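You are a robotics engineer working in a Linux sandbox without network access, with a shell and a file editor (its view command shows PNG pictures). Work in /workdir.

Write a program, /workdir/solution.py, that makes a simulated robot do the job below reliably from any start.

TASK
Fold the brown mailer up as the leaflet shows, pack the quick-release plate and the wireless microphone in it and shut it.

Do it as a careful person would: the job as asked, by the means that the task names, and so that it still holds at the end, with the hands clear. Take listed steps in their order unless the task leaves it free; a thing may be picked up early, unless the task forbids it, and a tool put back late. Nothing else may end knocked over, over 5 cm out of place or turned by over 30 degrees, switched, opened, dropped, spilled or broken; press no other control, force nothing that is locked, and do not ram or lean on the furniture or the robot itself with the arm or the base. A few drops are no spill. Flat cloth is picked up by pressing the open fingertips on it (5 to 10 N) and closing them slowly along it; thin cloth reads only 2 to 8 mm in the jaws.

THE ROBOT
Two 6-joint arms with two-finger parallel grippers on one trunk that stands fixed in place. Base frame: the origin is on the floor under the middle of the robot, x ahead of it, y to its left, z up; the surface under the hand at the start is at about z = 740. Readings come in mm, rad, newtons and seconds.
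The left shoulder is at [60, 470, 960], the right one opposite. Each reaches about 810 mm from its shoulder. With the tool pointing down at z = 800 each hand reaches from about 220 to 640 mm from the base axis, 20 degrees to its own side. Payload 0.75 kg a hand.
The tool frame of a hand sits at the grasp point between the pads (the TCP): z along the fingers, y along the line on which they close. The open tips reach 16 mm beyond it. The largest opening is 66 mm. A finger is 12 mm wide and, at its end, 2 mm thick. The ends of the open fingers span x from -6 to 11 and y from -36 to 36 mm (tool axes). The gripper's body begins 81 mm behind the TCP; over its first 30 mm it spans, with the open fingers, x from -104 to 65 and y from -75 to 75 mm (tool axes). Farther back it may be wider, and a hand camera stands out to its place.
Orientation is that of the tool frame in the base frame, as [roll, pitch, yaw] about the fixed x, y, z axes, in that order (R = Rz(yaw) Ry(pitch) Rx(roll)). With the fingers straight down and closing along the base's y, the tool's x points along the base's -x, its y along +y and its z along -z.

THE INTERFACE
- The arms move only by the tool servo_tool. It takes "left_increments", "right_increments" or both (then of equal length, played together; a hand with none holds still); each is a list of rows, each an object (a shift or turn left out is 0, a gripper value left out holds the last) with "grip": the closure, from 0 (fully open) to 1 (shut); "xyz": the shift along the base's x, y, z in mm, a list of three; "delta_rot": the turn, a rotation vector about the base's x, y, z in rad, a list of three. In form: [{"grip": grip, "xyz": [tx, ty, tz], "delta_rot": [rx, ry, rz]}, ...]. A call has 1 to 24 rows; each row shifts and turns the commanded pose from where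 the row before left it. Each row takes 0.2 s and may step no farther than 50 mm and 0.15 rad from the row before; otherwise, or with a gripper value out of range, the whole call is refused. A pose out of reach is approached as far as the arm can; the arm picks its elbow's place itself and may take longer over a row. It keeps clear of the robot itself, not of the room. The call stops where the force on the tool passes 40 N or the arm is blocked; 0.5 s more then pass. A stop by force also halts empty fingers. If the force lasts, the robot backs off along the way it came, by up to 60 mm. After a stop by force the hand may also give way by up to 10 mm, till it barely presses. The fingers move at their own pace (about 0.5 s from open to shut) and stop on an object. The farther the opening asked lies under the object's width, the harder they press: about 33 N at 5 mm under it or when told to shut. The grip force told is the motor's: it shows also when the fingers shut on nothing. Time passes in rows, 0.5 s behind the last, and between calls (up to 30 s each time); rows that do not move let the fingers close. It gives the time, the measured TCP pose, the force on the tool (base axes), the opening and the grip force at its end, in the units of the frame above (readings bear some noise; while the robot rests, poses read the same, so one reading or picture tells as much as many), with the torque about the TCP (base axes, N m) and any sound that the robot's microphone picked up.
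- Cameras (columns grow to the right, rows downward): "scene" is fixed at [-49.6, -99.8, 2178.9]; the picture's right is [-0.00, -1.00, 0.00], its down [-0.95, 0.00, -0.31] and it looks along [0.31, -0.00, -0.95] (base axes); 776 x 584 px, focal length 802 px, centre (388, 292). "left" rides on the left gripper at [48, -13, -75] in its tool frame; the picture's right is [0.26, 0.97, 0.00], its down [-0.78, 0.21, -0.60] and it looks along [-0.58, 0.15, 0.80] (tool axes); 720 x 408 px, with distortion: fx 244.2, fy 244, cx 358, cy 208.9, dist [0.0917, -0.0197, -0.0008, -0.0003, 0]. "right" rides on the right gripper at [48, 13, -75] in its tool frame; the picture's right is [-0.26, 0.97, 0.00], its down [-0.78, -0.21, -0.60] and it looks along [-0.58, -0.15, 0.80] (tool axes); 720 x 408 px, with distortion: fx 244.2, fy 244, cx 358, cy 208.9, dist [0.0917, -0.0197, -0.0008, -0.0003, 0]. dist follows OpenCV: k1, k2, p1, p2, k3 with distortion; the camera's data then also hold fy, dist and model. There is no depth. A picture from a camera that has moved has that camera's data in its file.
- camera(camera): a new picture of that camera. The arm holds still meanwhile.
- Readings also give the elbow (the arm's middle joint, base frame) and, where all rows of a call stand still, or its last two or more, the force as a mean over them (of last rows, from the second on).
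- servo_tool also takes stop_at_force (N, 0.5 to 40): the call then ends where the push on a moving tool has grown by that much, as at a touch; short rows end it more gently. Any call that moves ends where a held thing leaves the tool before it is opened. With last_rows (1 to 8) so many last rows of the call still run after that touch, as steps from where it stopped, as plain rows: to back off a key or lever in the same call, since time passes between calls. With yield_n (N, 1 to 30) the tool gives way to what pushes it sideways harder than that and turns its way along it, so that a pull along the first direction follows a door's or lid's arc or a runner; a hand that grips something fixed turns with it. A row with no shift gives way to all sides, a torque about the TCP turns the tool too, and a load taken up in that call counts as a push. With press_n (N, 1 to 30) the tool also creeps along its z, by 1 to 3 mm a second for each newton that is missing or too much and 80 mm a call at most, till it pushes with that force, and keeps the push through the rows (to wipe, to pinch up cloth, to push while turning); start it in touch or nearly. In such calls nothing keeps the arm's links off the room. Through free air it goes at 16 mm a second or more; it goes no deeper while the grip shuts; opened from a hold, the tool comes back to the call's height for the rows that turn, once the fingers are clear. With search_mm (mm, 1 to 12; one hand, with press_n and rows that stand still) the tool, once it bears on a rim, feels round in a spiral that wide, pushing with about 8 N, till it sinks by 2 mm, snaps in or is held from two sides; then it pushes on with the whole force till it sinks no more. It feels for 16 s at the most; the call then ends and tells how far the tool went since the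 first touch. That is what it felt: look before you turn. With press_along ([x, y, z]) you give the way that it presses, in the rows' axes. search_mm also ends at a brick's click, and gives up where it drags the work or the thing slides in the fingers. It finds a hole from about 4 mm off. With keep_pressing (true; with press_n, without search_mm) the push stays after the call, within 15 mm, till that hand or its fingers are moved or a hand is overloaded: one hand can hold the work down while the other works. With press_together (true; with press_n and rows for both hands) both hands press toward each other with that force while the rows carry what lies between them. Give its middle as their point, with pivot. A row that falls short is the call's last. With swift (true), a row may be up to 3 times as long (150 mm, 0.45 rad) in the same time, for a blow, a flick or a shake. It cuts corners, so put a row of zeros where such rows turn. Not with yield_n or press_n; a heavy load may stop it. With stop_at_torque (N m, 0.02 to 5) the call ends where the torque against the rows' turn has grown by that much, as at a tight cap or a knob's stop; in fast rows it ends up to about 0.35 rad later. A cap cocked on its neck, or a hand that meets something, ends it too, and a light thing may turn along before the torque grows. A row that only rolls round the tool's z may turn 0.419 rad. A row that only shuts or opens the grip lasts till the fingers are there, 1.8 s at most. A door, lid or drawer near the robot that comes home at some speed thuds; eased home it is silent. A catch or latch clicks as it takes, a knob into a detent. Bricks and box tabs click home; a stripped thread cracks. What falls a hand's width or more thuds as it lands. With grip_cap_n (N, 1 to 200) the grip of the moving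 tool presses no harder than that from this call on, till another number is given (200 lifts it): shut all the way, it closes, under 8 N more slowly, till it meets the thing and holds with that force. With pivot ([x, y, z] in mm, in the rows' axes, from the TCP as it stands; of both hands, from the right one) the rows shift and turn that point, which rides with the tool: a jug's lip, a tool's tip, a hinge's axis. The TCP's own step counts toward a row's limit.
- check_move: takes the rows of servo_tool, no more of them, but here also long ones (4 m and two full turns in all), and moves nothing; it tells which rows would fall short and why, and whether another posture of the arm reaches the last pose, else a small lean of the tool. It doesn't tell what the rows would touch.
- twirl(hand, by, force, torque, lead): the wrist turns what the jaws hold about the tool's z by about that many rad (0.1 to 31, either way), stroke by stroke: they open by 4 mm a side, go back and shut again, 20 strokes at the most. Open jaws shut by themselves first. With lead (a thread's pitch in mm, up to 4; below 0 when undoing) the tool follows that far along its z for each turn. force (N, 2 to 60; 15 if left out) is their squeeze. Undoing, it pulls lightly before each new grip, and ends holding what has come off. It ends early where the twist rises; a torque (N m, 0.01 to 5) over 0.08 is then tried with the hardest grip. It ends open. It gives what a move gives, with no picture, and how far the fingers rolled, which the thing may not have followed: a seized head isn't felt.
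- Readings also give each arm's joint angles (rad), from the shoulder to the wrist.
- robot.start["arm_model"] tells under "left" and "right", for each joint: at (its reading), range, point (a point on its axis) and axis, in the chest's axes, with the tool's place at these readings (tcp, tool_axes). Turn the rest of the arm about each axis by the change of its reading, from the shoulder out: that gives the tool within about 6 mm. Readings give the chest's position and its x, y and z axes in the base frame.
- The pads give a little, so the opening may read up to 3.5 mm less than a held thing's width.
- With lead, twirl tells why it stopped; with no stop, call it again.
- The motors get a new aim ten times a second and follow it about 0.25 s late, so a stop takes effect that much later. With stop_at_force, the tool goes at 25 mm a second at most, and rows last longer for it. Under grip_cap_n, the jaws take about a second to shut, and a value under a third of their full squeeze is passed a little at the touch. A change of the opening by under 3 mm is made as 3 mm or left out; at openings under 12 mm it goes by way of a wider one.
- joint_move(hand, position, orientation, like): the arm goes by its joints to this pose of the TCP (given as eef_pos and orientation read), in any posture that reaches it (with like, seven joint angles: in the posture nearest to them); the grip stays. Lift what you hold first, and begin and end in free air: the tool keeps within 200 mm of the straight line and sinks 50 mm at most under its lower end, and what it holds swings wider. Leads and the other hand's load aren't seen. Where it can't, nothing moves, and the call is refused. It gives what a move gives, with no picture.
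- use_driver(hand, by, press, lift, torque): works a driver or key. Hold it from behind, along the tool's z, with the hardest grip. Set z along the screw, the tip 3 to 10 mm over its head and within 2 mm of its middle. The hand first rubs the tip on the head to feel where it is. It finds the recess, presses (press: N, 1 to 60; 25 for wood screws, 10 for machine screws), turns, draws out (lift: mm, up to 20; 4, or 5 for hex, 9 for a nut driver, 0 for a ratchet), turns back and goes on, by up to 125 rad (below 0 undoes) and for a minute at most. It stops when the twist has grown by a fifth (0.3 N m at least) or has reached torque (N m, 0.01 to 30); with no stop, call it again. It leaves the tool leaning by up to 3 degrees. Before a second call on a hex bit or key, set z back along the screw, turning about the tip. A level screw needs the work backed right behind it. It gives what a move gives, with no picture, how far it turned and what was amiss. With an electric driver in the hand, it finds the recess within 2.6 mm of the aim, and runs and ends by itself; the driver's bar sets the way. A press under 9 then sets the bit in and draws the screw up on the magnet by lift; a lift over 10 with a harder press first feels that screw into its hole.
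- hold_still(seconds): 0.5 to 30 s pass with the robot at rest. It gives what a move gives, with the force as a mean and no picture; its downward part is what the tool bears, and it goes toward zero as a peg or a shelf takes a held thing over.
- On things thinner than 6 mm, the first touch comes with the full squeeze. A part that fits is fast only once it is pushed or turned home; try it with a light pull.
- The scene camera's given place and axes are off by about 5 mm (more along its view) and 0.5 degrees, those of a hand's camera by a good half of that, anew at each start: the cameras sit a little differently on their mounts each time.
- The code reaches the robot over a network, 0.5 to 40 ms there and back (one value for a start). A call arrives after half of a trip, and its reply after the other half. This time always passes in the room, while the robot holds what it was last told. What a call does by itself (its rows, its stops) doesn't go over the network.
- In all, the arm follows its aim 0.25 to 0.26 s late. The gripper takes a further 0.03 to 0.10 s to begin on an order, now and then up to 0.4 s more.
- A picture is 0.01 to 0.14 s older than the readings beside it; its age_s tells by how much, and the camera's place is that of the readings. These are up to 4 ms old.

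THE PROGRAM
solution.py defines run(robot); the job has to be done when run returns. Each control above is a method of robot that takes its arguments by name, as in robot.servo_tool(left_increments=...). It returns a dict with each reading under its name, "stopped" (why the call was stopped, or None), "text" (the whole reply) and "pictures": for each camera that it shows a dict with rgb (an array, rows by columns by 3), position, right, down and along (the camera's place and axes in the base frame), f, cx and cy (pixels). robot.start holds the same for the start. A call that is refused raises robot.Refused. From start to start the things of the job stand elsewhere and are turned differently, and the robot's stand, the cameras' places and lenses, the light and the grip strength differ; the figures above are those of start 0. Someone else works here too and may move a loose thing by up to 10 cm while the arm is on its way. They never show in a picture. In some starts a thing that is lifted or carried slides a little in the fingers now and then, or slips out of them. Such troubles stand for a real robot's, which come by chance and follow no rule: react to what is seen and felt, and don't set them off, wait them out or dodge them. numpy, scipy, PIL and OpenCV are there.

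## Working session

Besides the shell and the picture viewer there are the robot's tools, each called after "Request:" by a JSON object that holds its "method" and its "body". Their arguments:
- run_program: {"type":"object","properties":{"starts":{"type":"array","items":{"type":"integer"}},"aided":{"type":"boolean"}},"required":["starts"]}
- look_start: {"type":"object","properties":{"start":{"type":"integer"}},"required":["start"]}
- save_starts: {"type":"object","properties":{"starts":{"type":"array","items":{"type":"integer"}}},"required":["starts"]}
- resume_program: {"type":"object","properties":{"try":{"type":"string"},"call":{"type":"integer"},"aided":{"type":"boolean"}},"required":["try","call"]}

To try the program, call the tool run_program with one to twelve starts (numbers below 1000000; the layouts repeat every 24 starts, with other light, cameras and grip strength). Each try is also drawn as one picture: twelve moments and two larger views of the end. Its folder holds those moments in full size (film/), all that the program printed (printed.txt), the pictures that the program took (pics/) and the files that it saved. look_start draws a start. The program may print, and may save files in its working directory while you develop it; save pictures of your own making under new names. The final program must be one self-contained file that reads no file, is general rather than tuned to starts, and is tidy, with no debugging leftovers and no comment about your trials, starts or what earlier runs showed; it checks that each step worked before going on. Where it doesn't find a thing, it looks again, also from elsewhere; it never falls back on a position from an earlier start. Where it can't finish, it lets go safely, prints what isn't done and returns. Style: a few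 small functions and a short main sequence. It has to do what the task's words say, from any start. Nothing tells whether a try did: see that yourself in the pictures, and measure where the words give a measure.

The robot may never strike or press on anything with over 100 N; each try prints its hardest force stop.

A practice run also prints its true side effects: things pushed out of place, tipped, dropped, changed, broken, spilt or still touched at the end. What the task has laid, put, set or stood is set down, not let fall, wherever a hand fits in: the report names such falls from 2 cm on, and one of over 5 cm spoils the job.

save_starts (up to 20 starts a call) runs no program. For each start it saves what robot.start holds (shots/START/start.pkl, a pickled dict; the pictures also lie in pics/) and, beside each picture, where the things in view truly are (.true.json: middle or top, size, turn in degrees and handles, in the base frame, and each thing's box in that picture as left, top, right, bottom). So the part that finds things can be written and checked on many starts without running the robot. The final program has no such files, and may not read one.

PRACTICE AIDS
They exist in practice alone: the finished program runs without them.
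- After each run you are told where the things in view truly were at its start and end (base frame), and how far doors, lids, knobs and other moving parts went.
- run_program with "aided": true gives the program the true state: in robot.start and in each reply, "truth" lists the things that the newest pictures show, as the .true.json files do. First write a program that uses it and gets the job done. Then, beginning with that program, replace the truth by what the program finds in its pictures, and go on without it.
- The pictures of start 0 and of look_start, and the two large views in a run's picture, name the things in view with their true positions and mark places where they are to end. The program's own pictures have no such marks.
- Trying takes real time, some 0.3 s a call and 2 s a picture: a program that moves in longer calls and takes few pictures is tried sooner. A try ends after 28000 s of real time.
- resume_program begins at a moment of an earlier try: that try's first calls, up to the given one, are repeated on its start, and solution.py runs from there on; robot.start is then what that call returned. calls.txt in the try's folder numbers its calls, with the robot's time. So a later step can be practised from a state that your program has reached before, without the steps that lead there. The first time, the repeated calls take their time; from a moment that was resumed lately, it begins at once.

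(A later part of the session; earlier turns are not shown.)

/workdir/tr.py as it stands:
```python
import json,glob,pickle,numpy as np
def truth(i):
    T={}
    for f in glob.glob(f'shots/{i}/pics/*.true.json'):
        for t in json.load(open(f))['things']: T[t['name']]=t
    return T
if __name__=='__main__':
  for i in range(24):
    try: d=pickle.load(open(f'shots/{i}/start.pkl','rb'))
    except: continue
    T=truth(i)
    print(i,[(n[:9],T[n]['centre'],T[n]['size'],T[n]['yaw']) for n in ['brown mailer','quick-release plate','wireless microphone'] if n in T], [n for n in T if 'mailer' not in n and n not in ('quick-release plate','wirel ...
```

```bash
cd /workdir && for s in 48 56 ; do echo "== $s"; sed -n '/^# earsR/,$p' runs/071_start$s/log.txt | grep -v '^    \. [0-9]* \(fold_ears\|hold_floor\|free_floor\)' | cut -c1-200; done; echo == 55; sed -n '/^# inner/,$p' runs/071_start55/log.txt | cut -c1-200 | head -50
```

```text
== 48
# earsR call 251 t 374.3
  look 0.55 3.0s at (398 11 -88.9)  err [0.4 -0.4 -0.1] F66 lfe4 lbe1 li0(5) rfe86 rbe84
# earsL call 277 t 428.2
  look 0.57 3.3s at (399 12 -89.0)  err [1.0 0.1 0.0] F66 T0(-4) lfe87 lbe83 li0(5) rfe86 rbe84
# inner call 303 t 479.2
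   touch -2.5(+0.1) -1.7(-0.3)
    . 309 pry l[0,6,1] r[2,-6,1] 
    . 310 pry l[4,7,4] r[5,-5,7] 
    . 311 pry l[0,0,0] r[0,1,-1] 
  look 0.49 3.5s at (396 12 -89.3)  err [0.6 0.2 0.1] F66 lfe86 lbe83 lt1 li21(27) rfe86 rbe84 rt1 ri23
# lockR call 323 t 508.9
    . 329 raise_side r[-1,-3,-2] 
    . 331 raise_side r[-1,2,-2] 
    . 336 clamp_ears l[0,-1,2] 
    . 337 clamp_ears l[-1,-1,-2]w6.5 
    . 338 roll_over r[-1,4,5] 
    . 339 roll_over r[-10,13,-4] 
    . 340 roll_over r[-1,2,-1] 
    . 341 seat_tabs r[1,3,0]w8.8 
   ! 342  click, click
    . 342 seat_tabs r[1,2,6]w9.2 
    . 343 seat_tabs r[-1,2,3]w8.2 
    . 344 seat_tabs r[0,1,0] 
    . 345 free_ears l[0,1,-3] 
  look 0.46 2.6s at (396 12 -90.0)  err [0.8 -0.1 0.1] F87 B87 L-1 lfe87 lbe84 lo1 lt1 li21(28) rfe90 rbe90 ro90 rt79 ri100
# lockL call 358 t 592.4
    . 361 roll_second_side r[-2,-1,-3] 
    . 362 pinch r[-1,0,-4]w8.2 
    . 363 roll_second_side r[-1,0,-2]w8.2 
    . 366 raise_side l[-1,3,-2] 
    . 368 raise_side l[-2,-2,-1] 
    . 369 roll_over l[-1,-4,4] 
    . 370 roll_over l[-9,-14,-4] 
    . 371 roll_over l[0,-4,2]w34.7 
    . 372 seat_tabs l[4,-3,5]w8.5 
    . 373 seat_tabs l[3,-3,13]w8.5 
   ! 374  click, click
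    . 374 seat_tabs l[4,-3,9]w8.5 
    . 375 seat_tabs l[2,-1,1] 
    . 376 roll_second_side r[-1,2,1] 
  look 0.48 2.7s at (397 9 -90.0)  err [1.0 0.4 -0.1] F89 B89 lfe90 lbe90 lo90 lt80 li99 rfe90 ro90 rt79 ri100
# packL call 388 t 650.6
  peer 0.93 0.89 0.93 at [392.0, 431.0, 748.0] err [-0.2 -0.6 0.3]
    . 397 pick_up l[-1,1,1] 
    . 398 pick_up l[-3,1,-3]w49.3 
    . 399 pick_up l[-4,1,-3]w49.3 
    . 400 pick_up l[-1,1,-1]w49.3 
    . 401 pick_up l[-1,0,-1]w49.3 
    . 402 pack l[0,1,-1]w49.3 
    . 403 pack l[-3,2,-1]w49.3 
    . 404 pack l[0,-2,1] 
    . 405 pack l[0,-2,0] 
    . 407 pack l[0,2,-2] 
  pack 0.93 
# packR call 408 t 680.7
  peer 0.77 0.88 0.88 at [398.0, -436.0, 749.0] err [-0.4 -1.5 4.9]
    . 417 pick_up r[0,-1,1] 
    . 418 pick_up r[-2,0,-1]w45.2 
    . 419 pick_up r[-1,0,-1]w45.2 
    . 420 pick_up r[-2,0,0]w45.2 
    . 421 pick_up r[-2,-1,0]w45.2 
    . 422 pack r[0,-2,-2]w45.2 
    . 423 pack r[0,-1,0]w45.2 
    . 424 pack r[0,1,2] 
    . 425 pack r[-1,1,1] 
    . 427 pack r[-1,1,-2] 
  pack 0.82 
# tuck call 428 t 706.0
    . 431 bend_flaps r[0,0,-1] 
    . 432 pinch r[2,1,0]w1.7 
    . 433 bend_flaps r[-2,1,0]w1.7 
    . 434 bend_flaps r[-1,0,-3] 
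  look 0.47 2.7s at (399 9 -90.0)  err [0.9 0.0 0.1] F89 B89 T55 lfe90 lbe90 lo90(97) lt80 li99(90) rfe90 rbe90 ro90 rt79 ri100
# wings call 446 t 738.0
    . 450 bend_flaps l[-1,0,-2] r[-2,-1,-2] 
    . 451 pinch l[0,-1,-3]w1.7 r[0,0,-3]w1.7 
    . 452 bend_flaps l[-2,-2,-3]w1.7 r[-2,1,-3]w2.0 
    . 453 bend_flaps l[0,0,-2] r[0,0,-1] 
  look 0.46 4.0s at (399 8 -89.2)  err [1.0 0.1 -0.1] F89 B90 L-1 T55 lfe90 lw42 lo90(97) lt80 li99(87) rfe90 rbe90 rw43 ro90 rt79 ri100
# lower call 465 t 776.4
    . 469 lower_lid l[-1,0,-1] r[-1,-1,-3] 
    . 470 lower_lid l[0,2,-4] r[0,-2,-5]w34.7 
    . 471 lower_lid l[-1,3,-7] r[-2,-3,-10]w34.7 
    . 472 lower_lid l[-2,3,-6] r[-2,-3,-7] 
    . 473 lower_lid l[-2,2,-4] r[-2,-1,-5] 
    . 474 lower_lid l[-2,1,-4] r[-1,-2,-5] 
    . 475 lower_lid l[-2,1,-4] r[-2,0,-4] 
    . 476 lower_lid l[0,1,-1] r[-2,-1,-2] 
  look 0.47 4.9s at (362 7 -89.7)  err [0.6 0.8 -0.2] F89 B91 L35 T55 lfe90 lw87(98) lo90(98) lt80 li99(88) rfe90 rw87 ro90 rt79 ri100
# shut call 488 t 820.0
    . 492 lead_tuck l[-1,-1,-3] r[-1,-1,-3] 
    . 493 lead_tuck l[-2,0,-1] r[2,-3,-1] 
    . 494 lead_tuck l[-2,0,0] r[2,-4,-6] 
   ! 495 stopped in row 4 (right hand): the held thing left the tool; the comma 
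    . 498 lead_tuck l[1,1,-3] r[-1,-2,-3] 
    . 499 lead_tuck l[-1,3,-1] r[-1,1,-2] 
    . 501 shut_lid r[-1,-5,-2] 
    . 502 shut_lid r[-1,1,-1] 
  look 0.52 4.0s at (358 6 -89.9)  err [0.8 0.9 -0.1] F89 B91 L91 T88(52) lw89(98) lo90(98) lt80 li99(88) rw89(85) ro90 rt79 ri100
    . 518 lead_tuck l[0,0,0] r[0,0,0] 
  SNAG shut_lid right hand out of reach, approached as far as the arm can
    . 519 withdraw l[6,-3,5] 
    . 521 withdraw r[2,3,5] 
  look 0.51 3.6s at (358 6 -89.9)  err [0.9 0.9 -0.2] F89 B91 L91 T88(52) lw89(98) lo90(98) lt80 li99(89) rw89(85) ro90 rt79 ri100
    . 537 lead_tuck l[0,0,0] r[0,0,0] 
  SNAG shut_lid right hand out of reach, approached as far as the arm can
    . 538 withdraw l[2,-2,3] 
    . 540 withdraw r[3,5,5] 
  look 0.51 4.6s at (358 6 -89.9)  err [0.9 0.7 -0.1] F89 B91 L91 T88(51) lw89(98) lo90(98) lt80 li99(89) rw89(85) ro90 rt79 ri100
FAIL shut the card does not stay folded
F89 B91 L91 T88 lw89 lo90 lt80 li99 rw89 ro90 rt79 ri100
== 56
# earsR call 349 t 529.3
  look 0.60 4.3s at (402 -15 -90.2)  err [0.6 0.1 -0.0] F66 B57 lfe-1 lt1 rfe87 rbe83
# earsL call 375 t 582.0
  look 0.60 4.3s at (403 -14 -90.4)  err [0.8 0.0 0.0] F65 B58 lfe86 lbe84 lt1 rfe87 rbe82
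# inner call 401 t 634.7
   touch -1.2(-0.4) 0.7(-0.1)
    . 407 pry l[1,6,1] r[1,-6,1] 
    . 408 pry l[5,6,6] r[3,-5,6] 
    . 409 pry l[-1,0,-2] r[0,1,0] 
  look 0.54 4.4s at (401 -14 -90.2)  err [0.8 0.5 -0.2] F65 B59 lfe86 lbe83 lt1 li22(27) rfe86 rbe82 rt1 ri22
# lockR call 421 t 665.9
    . 427 raise_side r[0,-4,-2] 
    . 429 raise_side r[-1,2,-1] 
    . 434 clamp_ears l[-1,0,2] 
    . 435 clamp_ears l[-2,-1,-2]w6.3 
    . 436 roll_over r[-1,3,5] 
    . 437 roll_over r[-8,12,-3] 
    . 438 roll_over r[-1,0,0] 
    . 439 seat_tabs r[2,3,1]w8.7 
    . 440 seat_tabs r[2,3,9]w8.8 
    . 441 seat_tabs r[1,3,5]w8.7 
    . 442 seat_tabs r[2,0,1] 
   ! 443  click, click
    . 443 seat_tabs r[-1,0,0] 
    . 444 free_ears l[-1,0,-4] 
  look 0.53 2.5s at (402 -11 -90.6)  err [0.8 1.0 -0.1] F87 B87 lfe86 lbe84 lt1 li22(26) rfe90 rbe90 ro90 rt86(80) ri93(98)
# lockL call 457 t 755.1
    . 460 roll_second_side r[-2,-1,-1] 
    . 461 pinch r[-3,-2,-4]w8.2 
    . 462 roll_second_side r[-3,-2,-2]w8.2 
    . 465 raise_side l[0,2,-2] 
    . 467 raise_side l[-1,-2,-2] 
    . 468 roll_over l[-2,-5,4] 
    . 469 roll_over l[-11,-13,-5] 
    . 470 roll_over l[-1,-1,-2]w34.5 
    . 471 seat_tabs l[2,-1,1]w8.5 
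    . 472 seat_tabs l[2,-1,9]w8.5 
   ! 473  click, click
    . 473 seat_tabs l[2,-1,5]w8.5 
    . 474 seat_tabs l[1,2,-1] 
    . 475 roll_second_side r[0,0,0] 
  look 0.56 2.3s at (405 -13 -90.5)  err [0.5 0.8 -0.4] F89 B89 lfe90 lbe90 lo90 lt79 li100 rfe90 rbe90 ro90 rt85(80) ri94(85)
# packL call 487 t 813.4
  peer 0.93 0.89 0.93 at [398.0, 427.0, 748.0] err [-0.3 -0.4 0.7]
    . 496 pick_up l[-1,-1,1] 
    . 497 pick_up l[-4,0,-3]w49.4 
    . 498 pick_up l[-3,-1,-1]w49.4 
    . 499 pick_up l[-2,-1,-1]w49.4 
    . 500 pick_up l[-2,0,-1]w49.4 
    . 501 pack l[-2,0,-4]w49.4 
    . 502 pack l[-2,0,1]w49.4 
    . 503 pack l[-2,-1,-1] 
    . 504 pack l[-2,0,-1] 
    . 506 pack l[-1,1,-2] 
  pack 0.93 
# packR call 507 t 842.2
  peer 0.82 0.92 0.84 at [404.0, -435.0, 749.0] err [1.8 1.9 -0.3]
    . 516 pick_up r[-2,-1,-1] 
    . 517 pick_up r[-5,-2,-3]w44.9 
    . 518 pick_up r[-1,-1,-1]w44.9 
    . 519 pick_up r[-1,-1,-2]w44.9 
    . 520 pick_up r[-1,0,-1]w44.9 
    . 521 pack r[-1,0,-1]w44.9 
    . 522 pack r[-3,-2,-1]w44.9 
    . 523 pack r[-1,2,1] 
    . 524 pack r[-1,2,1] 
    . 526 pack r[-1,1,-2] 
  pack 0.84 
# tuck call 527 t 867.8
    . 530 bend_flaps r[0,0,0] 
    . 531 pinch r[1,2,0]w1.8 
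    . 532 bend_flaps r[-2,1,0]w1.8 
    . 533 bend_flaps r[-1,0,-2] 
  look 0.58 2.2s at (407 -14 -90.7)  err [0.5 0.6 0.1] F89 B89 L-1 T55 lfe90 lbe90 lo90 lt79 li100 rfe90 rbe90 ro90 rt85(80) ri94(82)
# wings call 545 t 899.2
    . 549 bend_flaps l[0,-1,-2] r[0,0,-2] 
    . 550 pinch l[0,-1,-2]w1.8 r[2,0,-2]w1.8 
    . 551 bend_flaps l[-2,0,-3]w1.8 r[-2,1,-2]w1.8 
    . 552 bend_flaps l[0,0,-3] r[1,-1,-2] 
  look 0.55 4.2s at (406 -13 -90.5)  err [0.8 0.6 0.1] F89 B90 L-1 T55 lfe90 lw43 lo90 lt79 li100 rfe90 rbe90 rw42 ro90 rt85(80) ri94(83)
# lower call 564 t 938.8
    . 568 lower_lid l[-1,0,-2] r[0,-1,-3] 
    . 569 lower_lid l[1,4,-4] r[0,-2,-5] 
    . 570 lower_lid l[0,5,-10] r[0,-4,-8] 
    . 571 lower_lid l[-2,2,-8] r[-1,-3,-6] 
    . 572 lower_lid l[-2,2,-6] r[-1,-3,-5] 
    . 573 lower_lid l[-2,3,-5] r[-3,-2,-5] 
    . 574 lower_lid l[-3,0,-6] r[-4,0,-5] 
    . 575 lower_lid l[0,1,-4] r[0,-1,-2] 
  look 0.51 6.0s at (369 -13 -90.8)  err [-0.2 0.8 0.3] F89 B91 L36 T54(51) lfe90 lw87 lo90 lt79 li100 rw87 ro90 rt85(80) ri94(84)
# shut call 589 t 984.6
    . 593 lead_tuck l[0,0,-4] r[-2,-1,-4] 
    . 594 lead_tuck l[-2,2,-3] r[0,-2,-2] 
    . 595 lead_tuck l[-3,2,-3] r[-1,-3,-6] 
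   ! 596 stopped in row 4 (right hand): the held thing left the tool; the comma 
    . 599 lead_tuck l[-1,2,-3] r[-1,-3,-5] 
    . 600 lead_tuck l[0,1,-2] r[0,-1,-3] 
    . 602 shut_lid r[-2,-6,-2] 
    . 603 shut_lid r[-1,1,0] 
  look 0.54 3.4s at (365 -13 -90.0)  err [0.4 0.7 -0.0] F89 B91 L92 T88(52) lw89 lo90 lt79 li100 rw89(85) ro90 rt85(80) ri94(85)
  SNAG shut_lid right hand out of reach, approached as far as the arm can
    . 619 withdraw l[6,-1,2] 
    . 621 withdraw r[0,5,3] 
  look 0.60 3.8s at (365 -13 -90.0)  err [0.2 0.9 0.0] F89 B91 L92 T88(73) lw89 lo90 lt79 li100 rw89(84) ro90 rt85(80) ri94(85)
  SNAG shut_lid right hand out of reach, approached as far as the arm can
    . 637 withdraw l[5,1,3] 
    . 639 withdraw r[-1,6,3] 
  look 0.55 3.9s at (365 -13 -90.0)  err [0.4 0.9 -0.1] F89 B91 L92 T88(52) lw89 lo90 lt79 li100 rw89(84) ro90 rt85(80) ri94(86)
FAIL shut the card does not stay folded
F89 B91 L92 T88 lw89 lo90 lt79 li100 rw89 ro90 rt85 ri94
== 55
# inner call 326 t 488.2
   touch -3.1(+0.0) -0.8(-0.1)
    . 332 pry l[1,6,0] r[2,-7,1] 
    . 333 pry l[3,5,6] r[4,-6,5] 
    . 334 pry l[0,1,0] r[-1,1,-2] 
  look 0.47 3.6s at (391 1 -89.2)  err [0.8 0.1 -0.0] F66 lfe84 lbe84 lt1 li23 rfe85 rbe82 rt1 ri21
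# lockR call 346 t 518.0
    . 349 hold_floor l[-1,0,2] 
    . 352 raise_side r[0,-6,-2] 
    . 354 raise_side r[-1,1,-2] 
    . 355 free_floor l[0,-2,0] 
    . 359 clamp_ears l[-3,-1,1] 
    . 360 clamp_ears l[-2,-2,-1] 
    . 361 roll_over r[-1,4,4] 
    . 362 roll_over r[-9,14,-1] 
    . 363 roll_over r[-1,2,2]w34.3 
    . 364 seat_tabs r[1,3,3]w8.5 
    . 365 seat_tabs r[0,3,10]w8.5 
    . 366 seat_tabs r[0,3,6]w8.3 
    . 367 seat_tabs r[0,0,-1] 
    . 368 seat_tabs r[-1,2,-1] 
   ! 369 stopped in row 8 (right hand): the force on the tool passed its limit  
    . 369 seat_tabs r[0,0,0]w35.9 
  SNAG roll_first_side stopped in row 8 (right hand): the force on the tool passed its limit at 40 N (the reading
    . 370 withdraw l[3,-1,6] 
    . 372 withdraw r[0,7,9] 
  look 0.39 2.9s at (394 5 -88.9)  err [-0.0 0.3 -0.1] F72 lfe84 lbe84 lw1(5) lt1 li23 rfe86 rbe83 rw0(4) ro50 rt42(0) ri63(18)
    . 387 hold_floor l[-2,0,2] 
    . 390 raise_side r[-1,-1,-1] 
    . 392 raise_side r[-3,2,-4] 
    . 393 free_floor l[-1,-2,0] 
    . 397 clamp_ears l[-1,1,0] 
    . 398 clamp_ears l[-2,0,-3] 
    . 399 roll_over r[-4,4,0] 
    . 400 roll_over r[-13,13,-6] 
    . 401 roll_over r[0,3,5] 
    . 402 seat_tabs r[2,1,2]w1.9 
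  SNAG roll_first_side the side has not rolled over
    . 403 withdraw l[-1,-1,-3] 
    . 405 withdraw r[-1,1,-1] 
  look 0.42 2.9s at (385 -3 -94.6)  err [1.1 0.7 -0.0] B65 lfe84 lbe84 lw1 lt1 li23 rfe85 rbe81 ro18 rt41(0) ri63(25)
    . 420 hold_floor l[-1,-1,2] 
    . 423 raise_side r[-2,-1,-1] 
    . 425 raise_side r[-3,1,-4] 
    . 426 free_floor l[0,-1,0] 
    . 430 clamp_ears l[-2,-1,1] 
    . 431 clamp_ears l[-2,0,-4]w6.1 
    . 432 roll_over r[-2,4,-1] 
    . 433 roll_over r[-10,13,-5] 
    . 434 roll_over r[1,0,1] 
```

```bash
cd /workdir && for s in 50 54 59 ; do echo "== $s"; sed -n '/^# lockR/,/^# packL/p' runs/071_start$s/log.txt | grep  'roll_over\|seat_tabs\|!\|look\|clamp' | cut -c1-160; done; for s in 48 50 54 55 56 59 68; do echo "== $s"; grep -h 'SNAG\|peer\|  pack\|locate' runs/071_start$s/log.txt | grep -v shut_lid| cut -c1-140; done
```

```text
== 50
    . 335 clamp_ears l[-2,-2,2] 
    . 336 clamp_ears l[-2,-1,-2]w6.5 
    . 337 roll_over r[-2,5,6] 
    . 338 roll_over r[-10,13,-3] 
    . 339 roll_over r[0,0,2] 
    . 340 seat_tabs r[3,2,4]w8.5 
    . 341 seat_tabs r[4,2,13]w8.8 
   ! 342  click, click
    . 342 seat_tabs r[4,2,9]w8.5 
    . 343 seat_tabs r[1,-1,0] 
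  look 0.48 2.8s at (396 8 -90.6)  err [0.4 0.9 0.1] F87 B87 L-1 lfe86 lbe84 lt1 li22 rfe90 rbe90 ro90 rt79 ri100(96)
    . 368 roll_over l[-1,-6,6] 
    . 369 roll_over l[-11,-14,-3] 
    . 370 roll_over l[-2,0,-2] 
    . 371 seat_tabs l[2,0,1]w8.5 
   ! 372  click, click
    . 372 seat_tabs l[0,1,-3]w9.9 
    . 373 seat_tabs l[-3,1,-6]w8.2 
    . 374 seat_tabs l[1,-1,1] 
  look 0.47 2.4s at (396 8 -90.9)  err [0.5 -0.3 -0.1] F89 B89 L-1(-4) T-0(-5) lfe90(83) lbe90(84) lw0(-4) lo90(95) lt80 li99 rfe90 ro90 rt79 ri101(92)
== 54
    . 335 clamp_ears l[-1,0,2] 
    . 336 clamp_ears l[-1,0,-3]w5.9 
    . 337 roll_over r[-1,6,5] 
    . 338 roll_over r[-9,14,-3] 
    . 339 roll_over r[-2,0,0]w34.6 
    . 340 seat_tabs r[2,3,3]w8.5 
   ! 341  click, click
    . 341 seat_tabs r[0,2,2]w9.2 
    . 342 seat_tabs r[-2,2,-2]w8.3 
    . 343 seat_tabs r[1,0,0] 
  look 0.48 2.7s at (396 4 -91.2)  err [-0.1 0.6 -0.1] F87 B87 L-1 lfe87 lbe85 lt1 li22 rfe90 rbe90 ro90 rt80 ri99
    . 368 roll_over l[-2,-6,6] 
    . 369 roll_over l[-9,-13,-3] 
    . 370 roll_over l[0,-1,-1] 
    . 371 seat_tabs l[4,0,3]w8.5 
   ! 372  click, click
    . 372 seat_tabs l[2,0,2]w9.7 
    . 373 seat_tabs l[0,0,-2]w8.3 
    . 374 seat_tabs l[1,1,1] 
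  look 0.53 2.4s at (398 5 -91.8)  err [0.7 0.9 -0.1] F89 B89 lfe90 lbe90 lo90 lt80 li99 rfe90 ro90 rt81 ri98
== 59
    . 413 clamp_ears l[0,0,2] 
    . 414 clamp_ears l[-1,-1,-2]w6.6 
    . 415 roll_over r[-1,5,5] 
    . 416 roll_over r[-9,14,-3] 
    . 417 roll_over r[0,3,1] 
    . 418 seat_tabs r[3,4,4]w8.8 
    . 419 seat_tabs r[2,4,8]w9.1 
   ! 420  click, click
    . 420 seat_tabs r[-1,3,4]w8.4 
    . 421 seat_tabs r[1,1,3] 
  look 0.48 2.2s at (392 8 -92.2)  err [-0.4 0.9 -0.3] F87 B88 L-1 lfe87 lbe84 lt1 li23(29) rfe90 rbe90 ro90 rt79 ri100
    . 446 roll_over l[-2,-5,4] 
    . 447 roll_over l[-10,-15,-3] 
    . 448 roll_over l[0,-1,-1] 
    . 449 seat_tabs l[3,-2,3]w8.8 
   ! 450  click, click
    . 450 seat_tabs l[4,-2,9]w8.8 
    . 451 seat_tabs l[2,-1,5]w8.8 
    . 452 seat_tabs l[1,0,2] 
  look 0.52 2.3s at (393 8 -92.1)  err [0.8 1.4 -0.3] F89 B89 L-1 lfe90 lbe90 lo90 lt79 li100 rfe90 rbe90(85) ro90 rt80 ri100(104)
== 48
  locate quick 0.66 at [480.0, 315.0, 748.0] err [0.2 -0.4 0.3]
  locate micro 0.43 at [400.0, -347.0, 749.0] err [1.2 1.1 0.1]
  peer 0.93 0.89 0.93 at [480.0, 315.0, 748.0] err [-1.0 -1.0 0.4]
  peer 0.94 0.87 0.86 at [400.0, -347.0, 749.0] err [2.9 3.2 0.4]
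  peer 0.93 0.89 0.93 at [392.0, 431.0, 748.0] err [-0.2 -0.6 0.3]
  pack 0.93 
  peer 0.77 0.88 0.88 at [398.0, -436.0, 749.0] err [-0.4 -1.5 4.9]
  pack 0.82 
== 50
  locate quick 0.65 at [441.0, 317.0, 748.0] err [0.9 -0.3 -0.4]
  locate micro 0.44 at [457.0, -281.0, 749.0] err [0.9 -0.0 0.4]
  peer 0.90 0.93 0.93 at [441.0, 317.0, 748.0] err [2.0 0.1 0.0]
  peer 0.92 0.90 0.86 at [457.0, -281.0, 749.0] err [-0.1 -1.0 0.3]
  peer 0.93 0.89 0.93 at [394.0, 433.0, 748.0] err [0.1 -0.6 0.2]
  pack 0.93 
  peer 0.80 0.94 0.84 at [392.0, -426.0, 749.0] err [-1.0 -1.7 2.0]
  pack 0.86 
== 54
  locate quick 0.56 at [612.0, 410.0, 748.0] err [1.2 0.3 -0.1]
  locate micro 0.27 at [491.0, -298.0, 749.0] err [-3.1 -2.9 3.0]
  peer 0.93 0.91 0.93 at [612.0, 410.0, 748.0] err [-0.3 -0.2 -0.6]
  peer 0.78 0.82 0.84 at [491.0, -298.0, 749.0] err [-4.0 -3.2 -0.1]
  peer 0.93 0.90 0.93 at [398.0, 432.0, 748.0] err [-0.9 -0.5 0.4]
  pack 0.93 
  peer 0.89 0.92 0.90 at [397.0, -434.0, 749.0] err [2.7 -0.4 -0.6]
  pack 0.80 
== 55
  locate quick 0.51 at [489.0, 365.0, 748.0] err [-0.0 -0.8 -0.3]
  locate micro 0.27 at [382.0, -278.0, 749.0] err [3.4 1.9 -0.3]
  peer 0.93 0.88 0.93 at [489.0, 365.0, 748.0] err [1.2 1.9 0.6]
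  peer 0.89 0.94 0.90 at [382.0, -279.0, 749.0] err [2.8 -1.1 0.9]
  SNAG park the item is not in the fingers
  locate micro 0.34 at [334.0, -317.0, 749.0] err [0.8 1.2 -0.7]
  peer 0.90 0.94 0.92 at [334.0, -317.0, 749.0] err [2.4 -1.0 1.4]
  SNAG roll_first_side stopped in row 8 (right hand): the force on the tool passed its limit at 40 N (the reading
  SNAG roll_first_side the side has not rolled over
  SNAG roll_first_side the side has not rolled over
== 56
  locate quick 0.42 at [502.0, 281.0, 748.0] err [3.5 -0.6 1.1]
  locate micro 0.29 at [451.0, -497.0, 749.0] err [3.1 3.4 -4.0]
  peer 0.93 0.89 0.93 at [502.0, 281.0, 748.0] err [3.4 -0.8 0.3]
  peer 0.92 0.94 0.86 at [451.0, -497.0, 749.0] err [0.7 2.6 -1.0]
  peer 0.93 0.89 0.93 at [398.0, 427.0, 748.0] err [-0.3 -0.4 0.7]
  pack 0.93 
  peer 0.82 0.92 0.84 at [404.0, -435.0, 749.0] err [1.8 1.9 -0.3]
  pack 0.84 
== 59
  locate quick 0.51 at [533.0, 253.0, 748.0] err [1.1 0.9 0.8]
  locate micro 0.35 at [552.0, -287.0, 749.0] err [0.8 1.0 -0.3]
  peer 0.91 0.91 0.93 at [533.0, 253.0, 748.0] err [0.7 1.9 -0.2]
  peer 0.88 0.72 0.78 at [552.0, -287.0, 749.0] err [-2.5 3.5 0.5]
  peer 0.93 0.90 0.93 at [389.0, 429.0, 748.0] err [-0.2 -0.4 0.4]
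  SNAG pack the item is not in the fingers
  locate quick 0.54 at [450.0, 461.0, 748.0] err [-0.6 0.0 0.1]
  peer 0.93 0.89 0.93 at [450.0, 461.0, 748.0] err [-1.2 0.2 0.2]
  peer 0.93 0.89 0.93 at [395.0, 431.0, 748.0] err [-0.6 0.2 0.5]
  pack 0.93 
  peer 0.90 0.90 0.88 at [389.0, -424.0, 749.0] err [3.7 -0.1 0.0]
  pack 0.76 
== 68
  locate quick 0.48 at [310.0, 246.0, 748.0] err [1.9 0.8 -0.4]
  locate micro 0.25 at [484.0, -358.0, 749.0] err [-2.3 -1.0 -0.1]
  peer 0.89 0.93 0.91 at [310.0, 246.0, 748.0] err [1.0 -0.3 0.0]
  SNAG park a finger has landed on the quick-release plate
  locate quick 0.48 at [370.0, 231.0, 748.0] err [2.1 0.2 -0.9]
  peer 0.89 0.93 0.80 at [370.0, 231.0, 748.0] err [0.2 -2.0 -0.1]
  peer 0.84 0.72 0.92 at [484.0, -358.0, 749.0] err [0.9 -1.4 1.0]
```

```bash
cd /workdir && ls runs/071_start55/film | head -30; ls runs/071_start55/pics | wc -l; sed -n 355,372p runs/071_start55/calls.txt | cut -c1-200; cat dev/tru.py | head -40
```

```text
00_0s.png
01_41s.png
02_90s.png
03_130s.png
04_194s.png
05_254s.png
06_358s.png
07_461s.png
08_518s.png
09_600s.png
10_705s.png
11_743s.png
240
355 554.1 s servo_tool
356 558.2 s servo_tool
357 559.8 s servo_tool
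358 563.1 s servo_tool
359 565.8 s servo_tool
360 567.4 s servo_tool
361 568.5 s servo_tool
362 571.4 s servo_tool
363 575.2 s servo_tool
364 577.1 s servo_tool
365 579.3 s servo_tool
366 581.1 s servo_tool
367 583.4 s servo_tool
368 585.7 s servo_tool
369 589.6 s joint_move
370 589.6 s camera
371 591.4 s joint_move
372 591.4 s camera
TN={'front':'front wall','back':'back wall','lid':'lid','tuck':'tuck flap'}; SH={'front':'F','back':'B','lid':'L','tuck':'T'}
for _h in HANDS:
    for _a,_b,_c in (('front ear','front ear','fe'),('back ear','back ear','be'),('wing','lid wing','w'),('outer','outer wall','o'),('top','wall top','t'),('inner','inner wall','i')): TN[f'{_h} {_a}']=f'{_h} {_b}'; SH[f'{_h} {_a}']=_h[0]+_c
def true_folds(T): return {n:T['brown mailer '+m]['now'] for n,m in TN.items() if 'brown mailer '+m in T}
def true_pose(T):
    piv={'back wall':(0,61.5),'front wall':(0,-61.5),'left outer wall':(-98.2,0),'right outer wall':(98.2,0)}; A=[];B=[]; F=true_folds(T)
    for k,v in piv.items():
        if 'brown mailer '+k in T: A.append(complex(*v)); B.append(complex(*T['brown mailer '+k]['pivot'][:2]))
    for h,s in SIDE.items():
        if abs(F.get(h+' outer',9))<1:
            for k,u in (('wall top',161.3),('inner wall',168)):
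                if f'brown mailer {h} {k}' in T: A.append(-s*u); B.append(complex(*T[f'brown mailer {h} {k}']['pivot'][:2]))
    if 'brown mailer' in T: A.append(0); B.append(complex(*T['brown mailer']['centre'][:2]))
    if len(A)<2: return None
    A=np.array(A);B=np.array(B); r=np.sum((B-B.mean())*np.conj(A-A.mean())); r/=abs(r); c=B.mean()-r*A.mean()
    return np.array([c.real,c.imag,np.angle(r)])
def gauged(G,p): return np.r_[rotation(G[2]*Z)[:2,:2]@(p[:2]-[350,0])+[350,0]+G[:2],p[2]+G[2]]
def gauge(est,p):
    a=wrap(est[2]-p[2]); return np.r_[est[:2]-gauged(np.r_[0,0,a],p)[:2],a]
def perr(a,b,per=2*np.pi): return '[%.1f %.1f %.1f]'%(*(a-b)[:2],np.degrees(wrap((a-b)[2],per)))
def fstr(F,est=None): return ' '.join(f"{SH[n]}{v:.0f}"+(f"({est[n]:.0f})" if est and abs(est[n]-v)>3.5 else '') for n,v in F.items() if abs(v)>.5 or est and abs(est[n])>3.5)
```

```bash
cd /workdir && cat ed.py; cat mock2.py; cat smoke.py
```

```text
def sub(f,a,b):
    s=open(f).read(); assert s.count(a)==1,(f,a,s.count(a)); open(f,'w').write(s.replace(a,b))
def cut(f,a,b,new):
    s=open(f).read(); i=s.index(a); j=s.index(b,i) if b else len(s); open(f,'w').write(s[:i]+new+s[j:])
A,B,C,D,E,F,H=['/workdir/'+f for f in('src/a_base.py','src/b_arm.py','src/c_things.py','src/d_see.py','src/e_steps.py','src/f_main.py','dev/hook.py')]
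"""kinematic dry run: python3 mock2.py [layout]"""
import pickle,sys,glob,time
exec(''.join(open(f).read() for f in sorted(glob.glob('/workdir/src/[a-f]_*.py'))))
sys.path.insert(0,'dev'); import shape
from tr import truth
np.set_printoptions(suppress=True,precision=1,linewidth=170)
N=int(sys.argv[1]) if len(sys.argv)>1 else 13; low={}; WORK=[]
import json; LEAF=json.load(open('dev/leaf.json'))
class Mock:
    class Refused(Exception): pass
    def __init__(s): s.start=pickle.load(open(f'shots/{N}/start.pkl','rb')); s.t=0; s.n=0; s.pics=0
    def reply(s):
        r=dict(stopped=None,text='',time=s.t,heard='click, click' if s.n%7==0 else ''); s.n+=1
        for h,a in rig.arms.items():
            p,R=a.forward(a.q)[:2]; r.update({h+'_eef_pos':p,h+'_orientation':Rotation.from_matrix(R).as_euler('xyz'),h+'_joint angles':np.insert(a.q,2,0),h+'_ft_force':NONE,h+'_finger_force':30,h+'_width':45 if a.goal.gap==33 else max(a.goal.gap,8)})
        return r
    def joint_move(s,hand,position,orientation,like):
        a=rig.arms[hand]; s.t+=1.5
        for t in np.linspace(0,1,14): check({hand:(blend(a.q,np.delete(like,2),t),a.goal.gap)},False)
        return s.reply()
    def servo_tool(s,**k):
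        n=max(len(v) for m,v in k.items() if 'incr' in m); s.t+=.5+.2*n
        for i in range(n): check({h:Q[h].pop(0) for h in HANDS if h+'_increments' in k},True)
        return s.reply()
Q={h:[] for h in HANDS}; _cmd=Arm.command
def command(a,pose):
    r=_cmd(a,pose); h=[k for k in HANDS if rig.arms[k] is a][0]; Q[h].append((a.q,pose.gap)); e=np.linalg.norm(a.tool_pose(a.q)[0]-pose.place)
    if e>1: note('IK'+h[0],-e,'')
    if pose.place[2]<960 and abs(pose.place[1])<230 and (np.any(pose.push) or pose.gap<1): WORK.append(a.q)
    return r
Arm.command=command
def note(k,v,tag):
    if v<low.get(k,(999,))[0]: low[k]=(v,tag)
def grid(n):
    o=np.array(box.panels[n].outline,float); e=np.concatenate([np.linspace(a,b,5) for a,b in zip(o,np.roll(o,1,0))]); c=o.mean(0); e=np.concatenate([c+(e-c)*k for k in(1,.5)]); return np.c_[e,0*e[:,0]]
def check(now,servo):
    S={h:now.get(h,(a.q,a.goal.gap)) for h,a in rig.arms.items()}; P={h:rig.arms[h].forward(S[h][0])[:2] for h in HANDS}; G={h:1-S[h][1]/66 for h in HANDS}
    C={h:shape.cloud(h,G[h])@P[h][1].T+P[h][0] for h in HANDS}
    if np.linalg.norm(P['left'][0]-P['right'][0])<330:
        d,i,n,h=min((*shape.who(h,G[h],*P[h],C[o][::2]),h) for h,o in(HANDS,HANDS[::-1])); note('hands',d,f'{h[0]}.{n}/{shape.NAMES[2*i//125]}')
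    ax,org=box.frames(); names=list(box.panels)
    for h in now:
        c=C[h]; q=S[h][0]; k=h[0]; note('plat'+k,np.maximum(c[:,0]-176,c[:,2]-838).min(),''); note('low'+k,c[1000:,2].min()-740,'')
        lim=rig.arms[h].limits; j=np.minimum(q-lim[:,0],lim[:,1]-q); note('lim'+k,j.min()*100,f'J{j.argmin()+1}'); note('elb'+k,q[2]*35,'')
        if servo: note('J5'+k,abs(q[4])*60,'')
        for li,(lx,ly,lyaw) in LEAF.items():
            uv=(c[:,:2]-[lx,ly])@turn(Z,lyaw)[:2,:2]; d=np.maximum.reduce([(-96+(c[:,2]-740)/1.37-uv[:,1])*.8,np.abs(uv[:,0])-210,c[:,2]-1005]); note('leaf'+k,d.min(),f"{li}.{shape.NAMES[d.argmin()//125]}@{c[d.argmin()].round()}")
        for n in names:
            if n in WATCH or not servo:
                i=names.index(n); X_=GR[n]@ax[i].T+org[i]
                if X_[:,2].max()>760 and np.linalg.norm(X_.mean(0)-P[h][0])<330: d,_,w=shape.who(h,G[h],*P[h],X_,body=servo and WATCH[n]); note(k+':'+n+('' if servo else '(swing)'),d+5,w)
class V:
    def __init__(s,rig,c): rig.robot.pics+=1
View=V; T=truth(N); box,items=make_things(); GR={n:grid(n) for n in box.panels}; WATCH={}
def places(*a): return [(*T['brown mailer']['centre'][:2],np.radians(T['brown mailer']['yaw']))]
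def locate(v,t,*a):
    n=t.name[4:].replace('micro','wireless micro'); t.pose[:]=(*T[n]['centre'][:2],np.radians(T[n]['yaw'])); return 1
calibrate=lambda *a: [None]*20
def track(*a): return 1
search=lambda *a: 0
fit=agreement=lambda *a: 1
refine=lambda *a: (np.ones(100),0)
Rig.touch=lambda s,p: s.move(p)
rig=Rig(Mock())
if __name__=='__main__':
    only=sys.argv[2:] 
    for name,(_,step,*args) in zip('survey parkL parkR line back front earsR earsL inner lockR lockL packL packR tuck wings lower shut'.split(),steps(items)):
        f=lambda: (step(rig,box,*args),name in('packR','lockR') and tour(rig,SURVEY))
        ups=['back','lid','tuck','left wing','right wing','front']
        WATCH={n:False for n in ups if name in('far','pryF','front','inner','packL','packR')}|{n:True for n in ups if name in('earsR','earsL','lockR','lockL','tuck','wings')}
        if name=='front': WATCH.pop('front')
        if name.startswith('ears') or name[:4]=='lock': WATCH.update({n:False for n in ups[1:5]})
        f(); w=' '.join(f"{k}({t})={v-5*(':' in k):.0f}".replace('()','') for k,(v,t) in low.items() if v<(40 if "leaf" in k else 15)); low.clear()
        if w: print(name,w)
        if only and name==only[0]: break
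    print('time',round(rig.robot.t),'calls',rig.robot.n,'pics',rig.robot.pics); np.save('v/work.npy',WORK)
"""Runs solution.py as built on a fake robot that follows commands; vision is stubbed below the hook's wrappers. argv: snag rate"""
import pickle,sys,os,json,numpy as np
src=open('/workdir/solution.py').read(); os.makedirs('/tmp/smoke',exist_ok=True); start=pickle.load(open('/workdir/shots/13/start.pkl','rb')); os.chdir('/tmp/smoke')
RATE=float(sys.argv[1]) if len(sys.argv)>1 else 0; rnd=np.random.default_rng(int(sys.argv[2]) if len(sys.argv)>2 else 0)
stub='''
def places(views,t,*a): return [np.array([300.,-20,-1.3])]
def sightings(views,blank,doubt): return [(v,*v.pose(),np.eye(6)) for v in views]
def locate(v,t,avoid): list(avoid); t.pose[:]=(480,300*(1 if 'plate' in t.name else -1),.4); return 1
def search(v,t,k,*a): return np.zeros(len(k))
def refine(v,t,k,*a): return np.ones(100),0
def scan(*a): pass
_ag=agreement
def agreement(v,t): _ag(v,t); return 1
'''
k=src.index('# ---------------------------------------------------------------- looking about'); G={}; exec(src[:k]+stub+src[k:],G); R=G['Rotation']
class Robot:
    class Refused(Exception): pass
    def __init__(s):
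        s.start=start; s.t=0; s.n=0; s.arms={h:G['Arm'](h,start) for h in G['HANDS']}; s.P={h:list(G['read_pose'](start,h)) for h in s.arms}; s.g=dict.fromkeys(s.arms,66.)
    def reply(s,stop=None):
        s.n+=1; s.t+=1; r=dict(stopped=stop,text='',time=s.t,heard='click, click' if s.n%7==0 else None)
        for h,a in s.arms.items():
            a.q=a.inverse(*s.P[h],a.q)[0]; p,M=a.forward(a.q+G['SAG']*a.loads(a.q))[:2]
            r.update({h+'_eef_pos':p.tolist(),h+'_orientation':R.from_matrix(M).as_euler('xyz').tolist(),h+'_joint angles':np.insert(a.q,2,0).tolist(),h+'_finger_force':30,h+'_width':45 if abs(s.g[h]-33)<.1 else max(s.g[h],8)})
        return r
    def joint_move(s,**k):
        json.dumps(k); h=k['hand']; s.P[h]=[np.array(k['position']),R.from_euler('xyz',k['orientation']).as_matrix()]; s.arms[h].q=np.delete(k['like'],2); return s.reply()
    def servo_tool(s,**k):
        json.dumps(k); L={len(v) for m,v in k.items() if 'incr' in m}; assert len(L)==1 and 0<min(L)<25,L; assert set(k)<={'left_increments','right_increments','grip_cap_n'}
        for h in s.arms:
            for row in k.get(h+'_increments',[]):
                assert np.linalg.norm(row['xyz'])<=50 and np.linalg.norm(row['delta_rot'])<=.15
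                s.P[h]=[s.P[h][0]+row['xyz'],R.from_rotvec(row['delta_rot']).as_matrix()@s.P[h][1]]; s.g[h]=66*(1-row['grip']); s.arms[h].q=s.arms[h].inverse(*s.P[h],s.arms[h].q)[0]
        return s.reply(rnd.choice(['force','stopped in row 1 (right hand): the held thing left the tool']) if rnd.random()<RATE else None)
    def camera(s,camera):
        p=dict(start['pictures'][camera])
        if camera in s.arms: a=s.arms[camera]; x,M=s.P[camera]; C=M@a.lens[1]; p.update(position=x+M@a.lens[0],right=C[:,0],down=C[:,1],along=C[:,2])
        return dict(pictures={camera:p},truth=[])
if os.path.exists('log.txt') and 'class Spy' not in src: os.remove('log.txt')
r=Robot(); G['run'](r); print('calls',r.n); os.system("grep -v '^    \\.' log.txt 2>/dev/null | grep -v 'look\\|touch\\|^#' | cut -c1-150 | tail -12")
```

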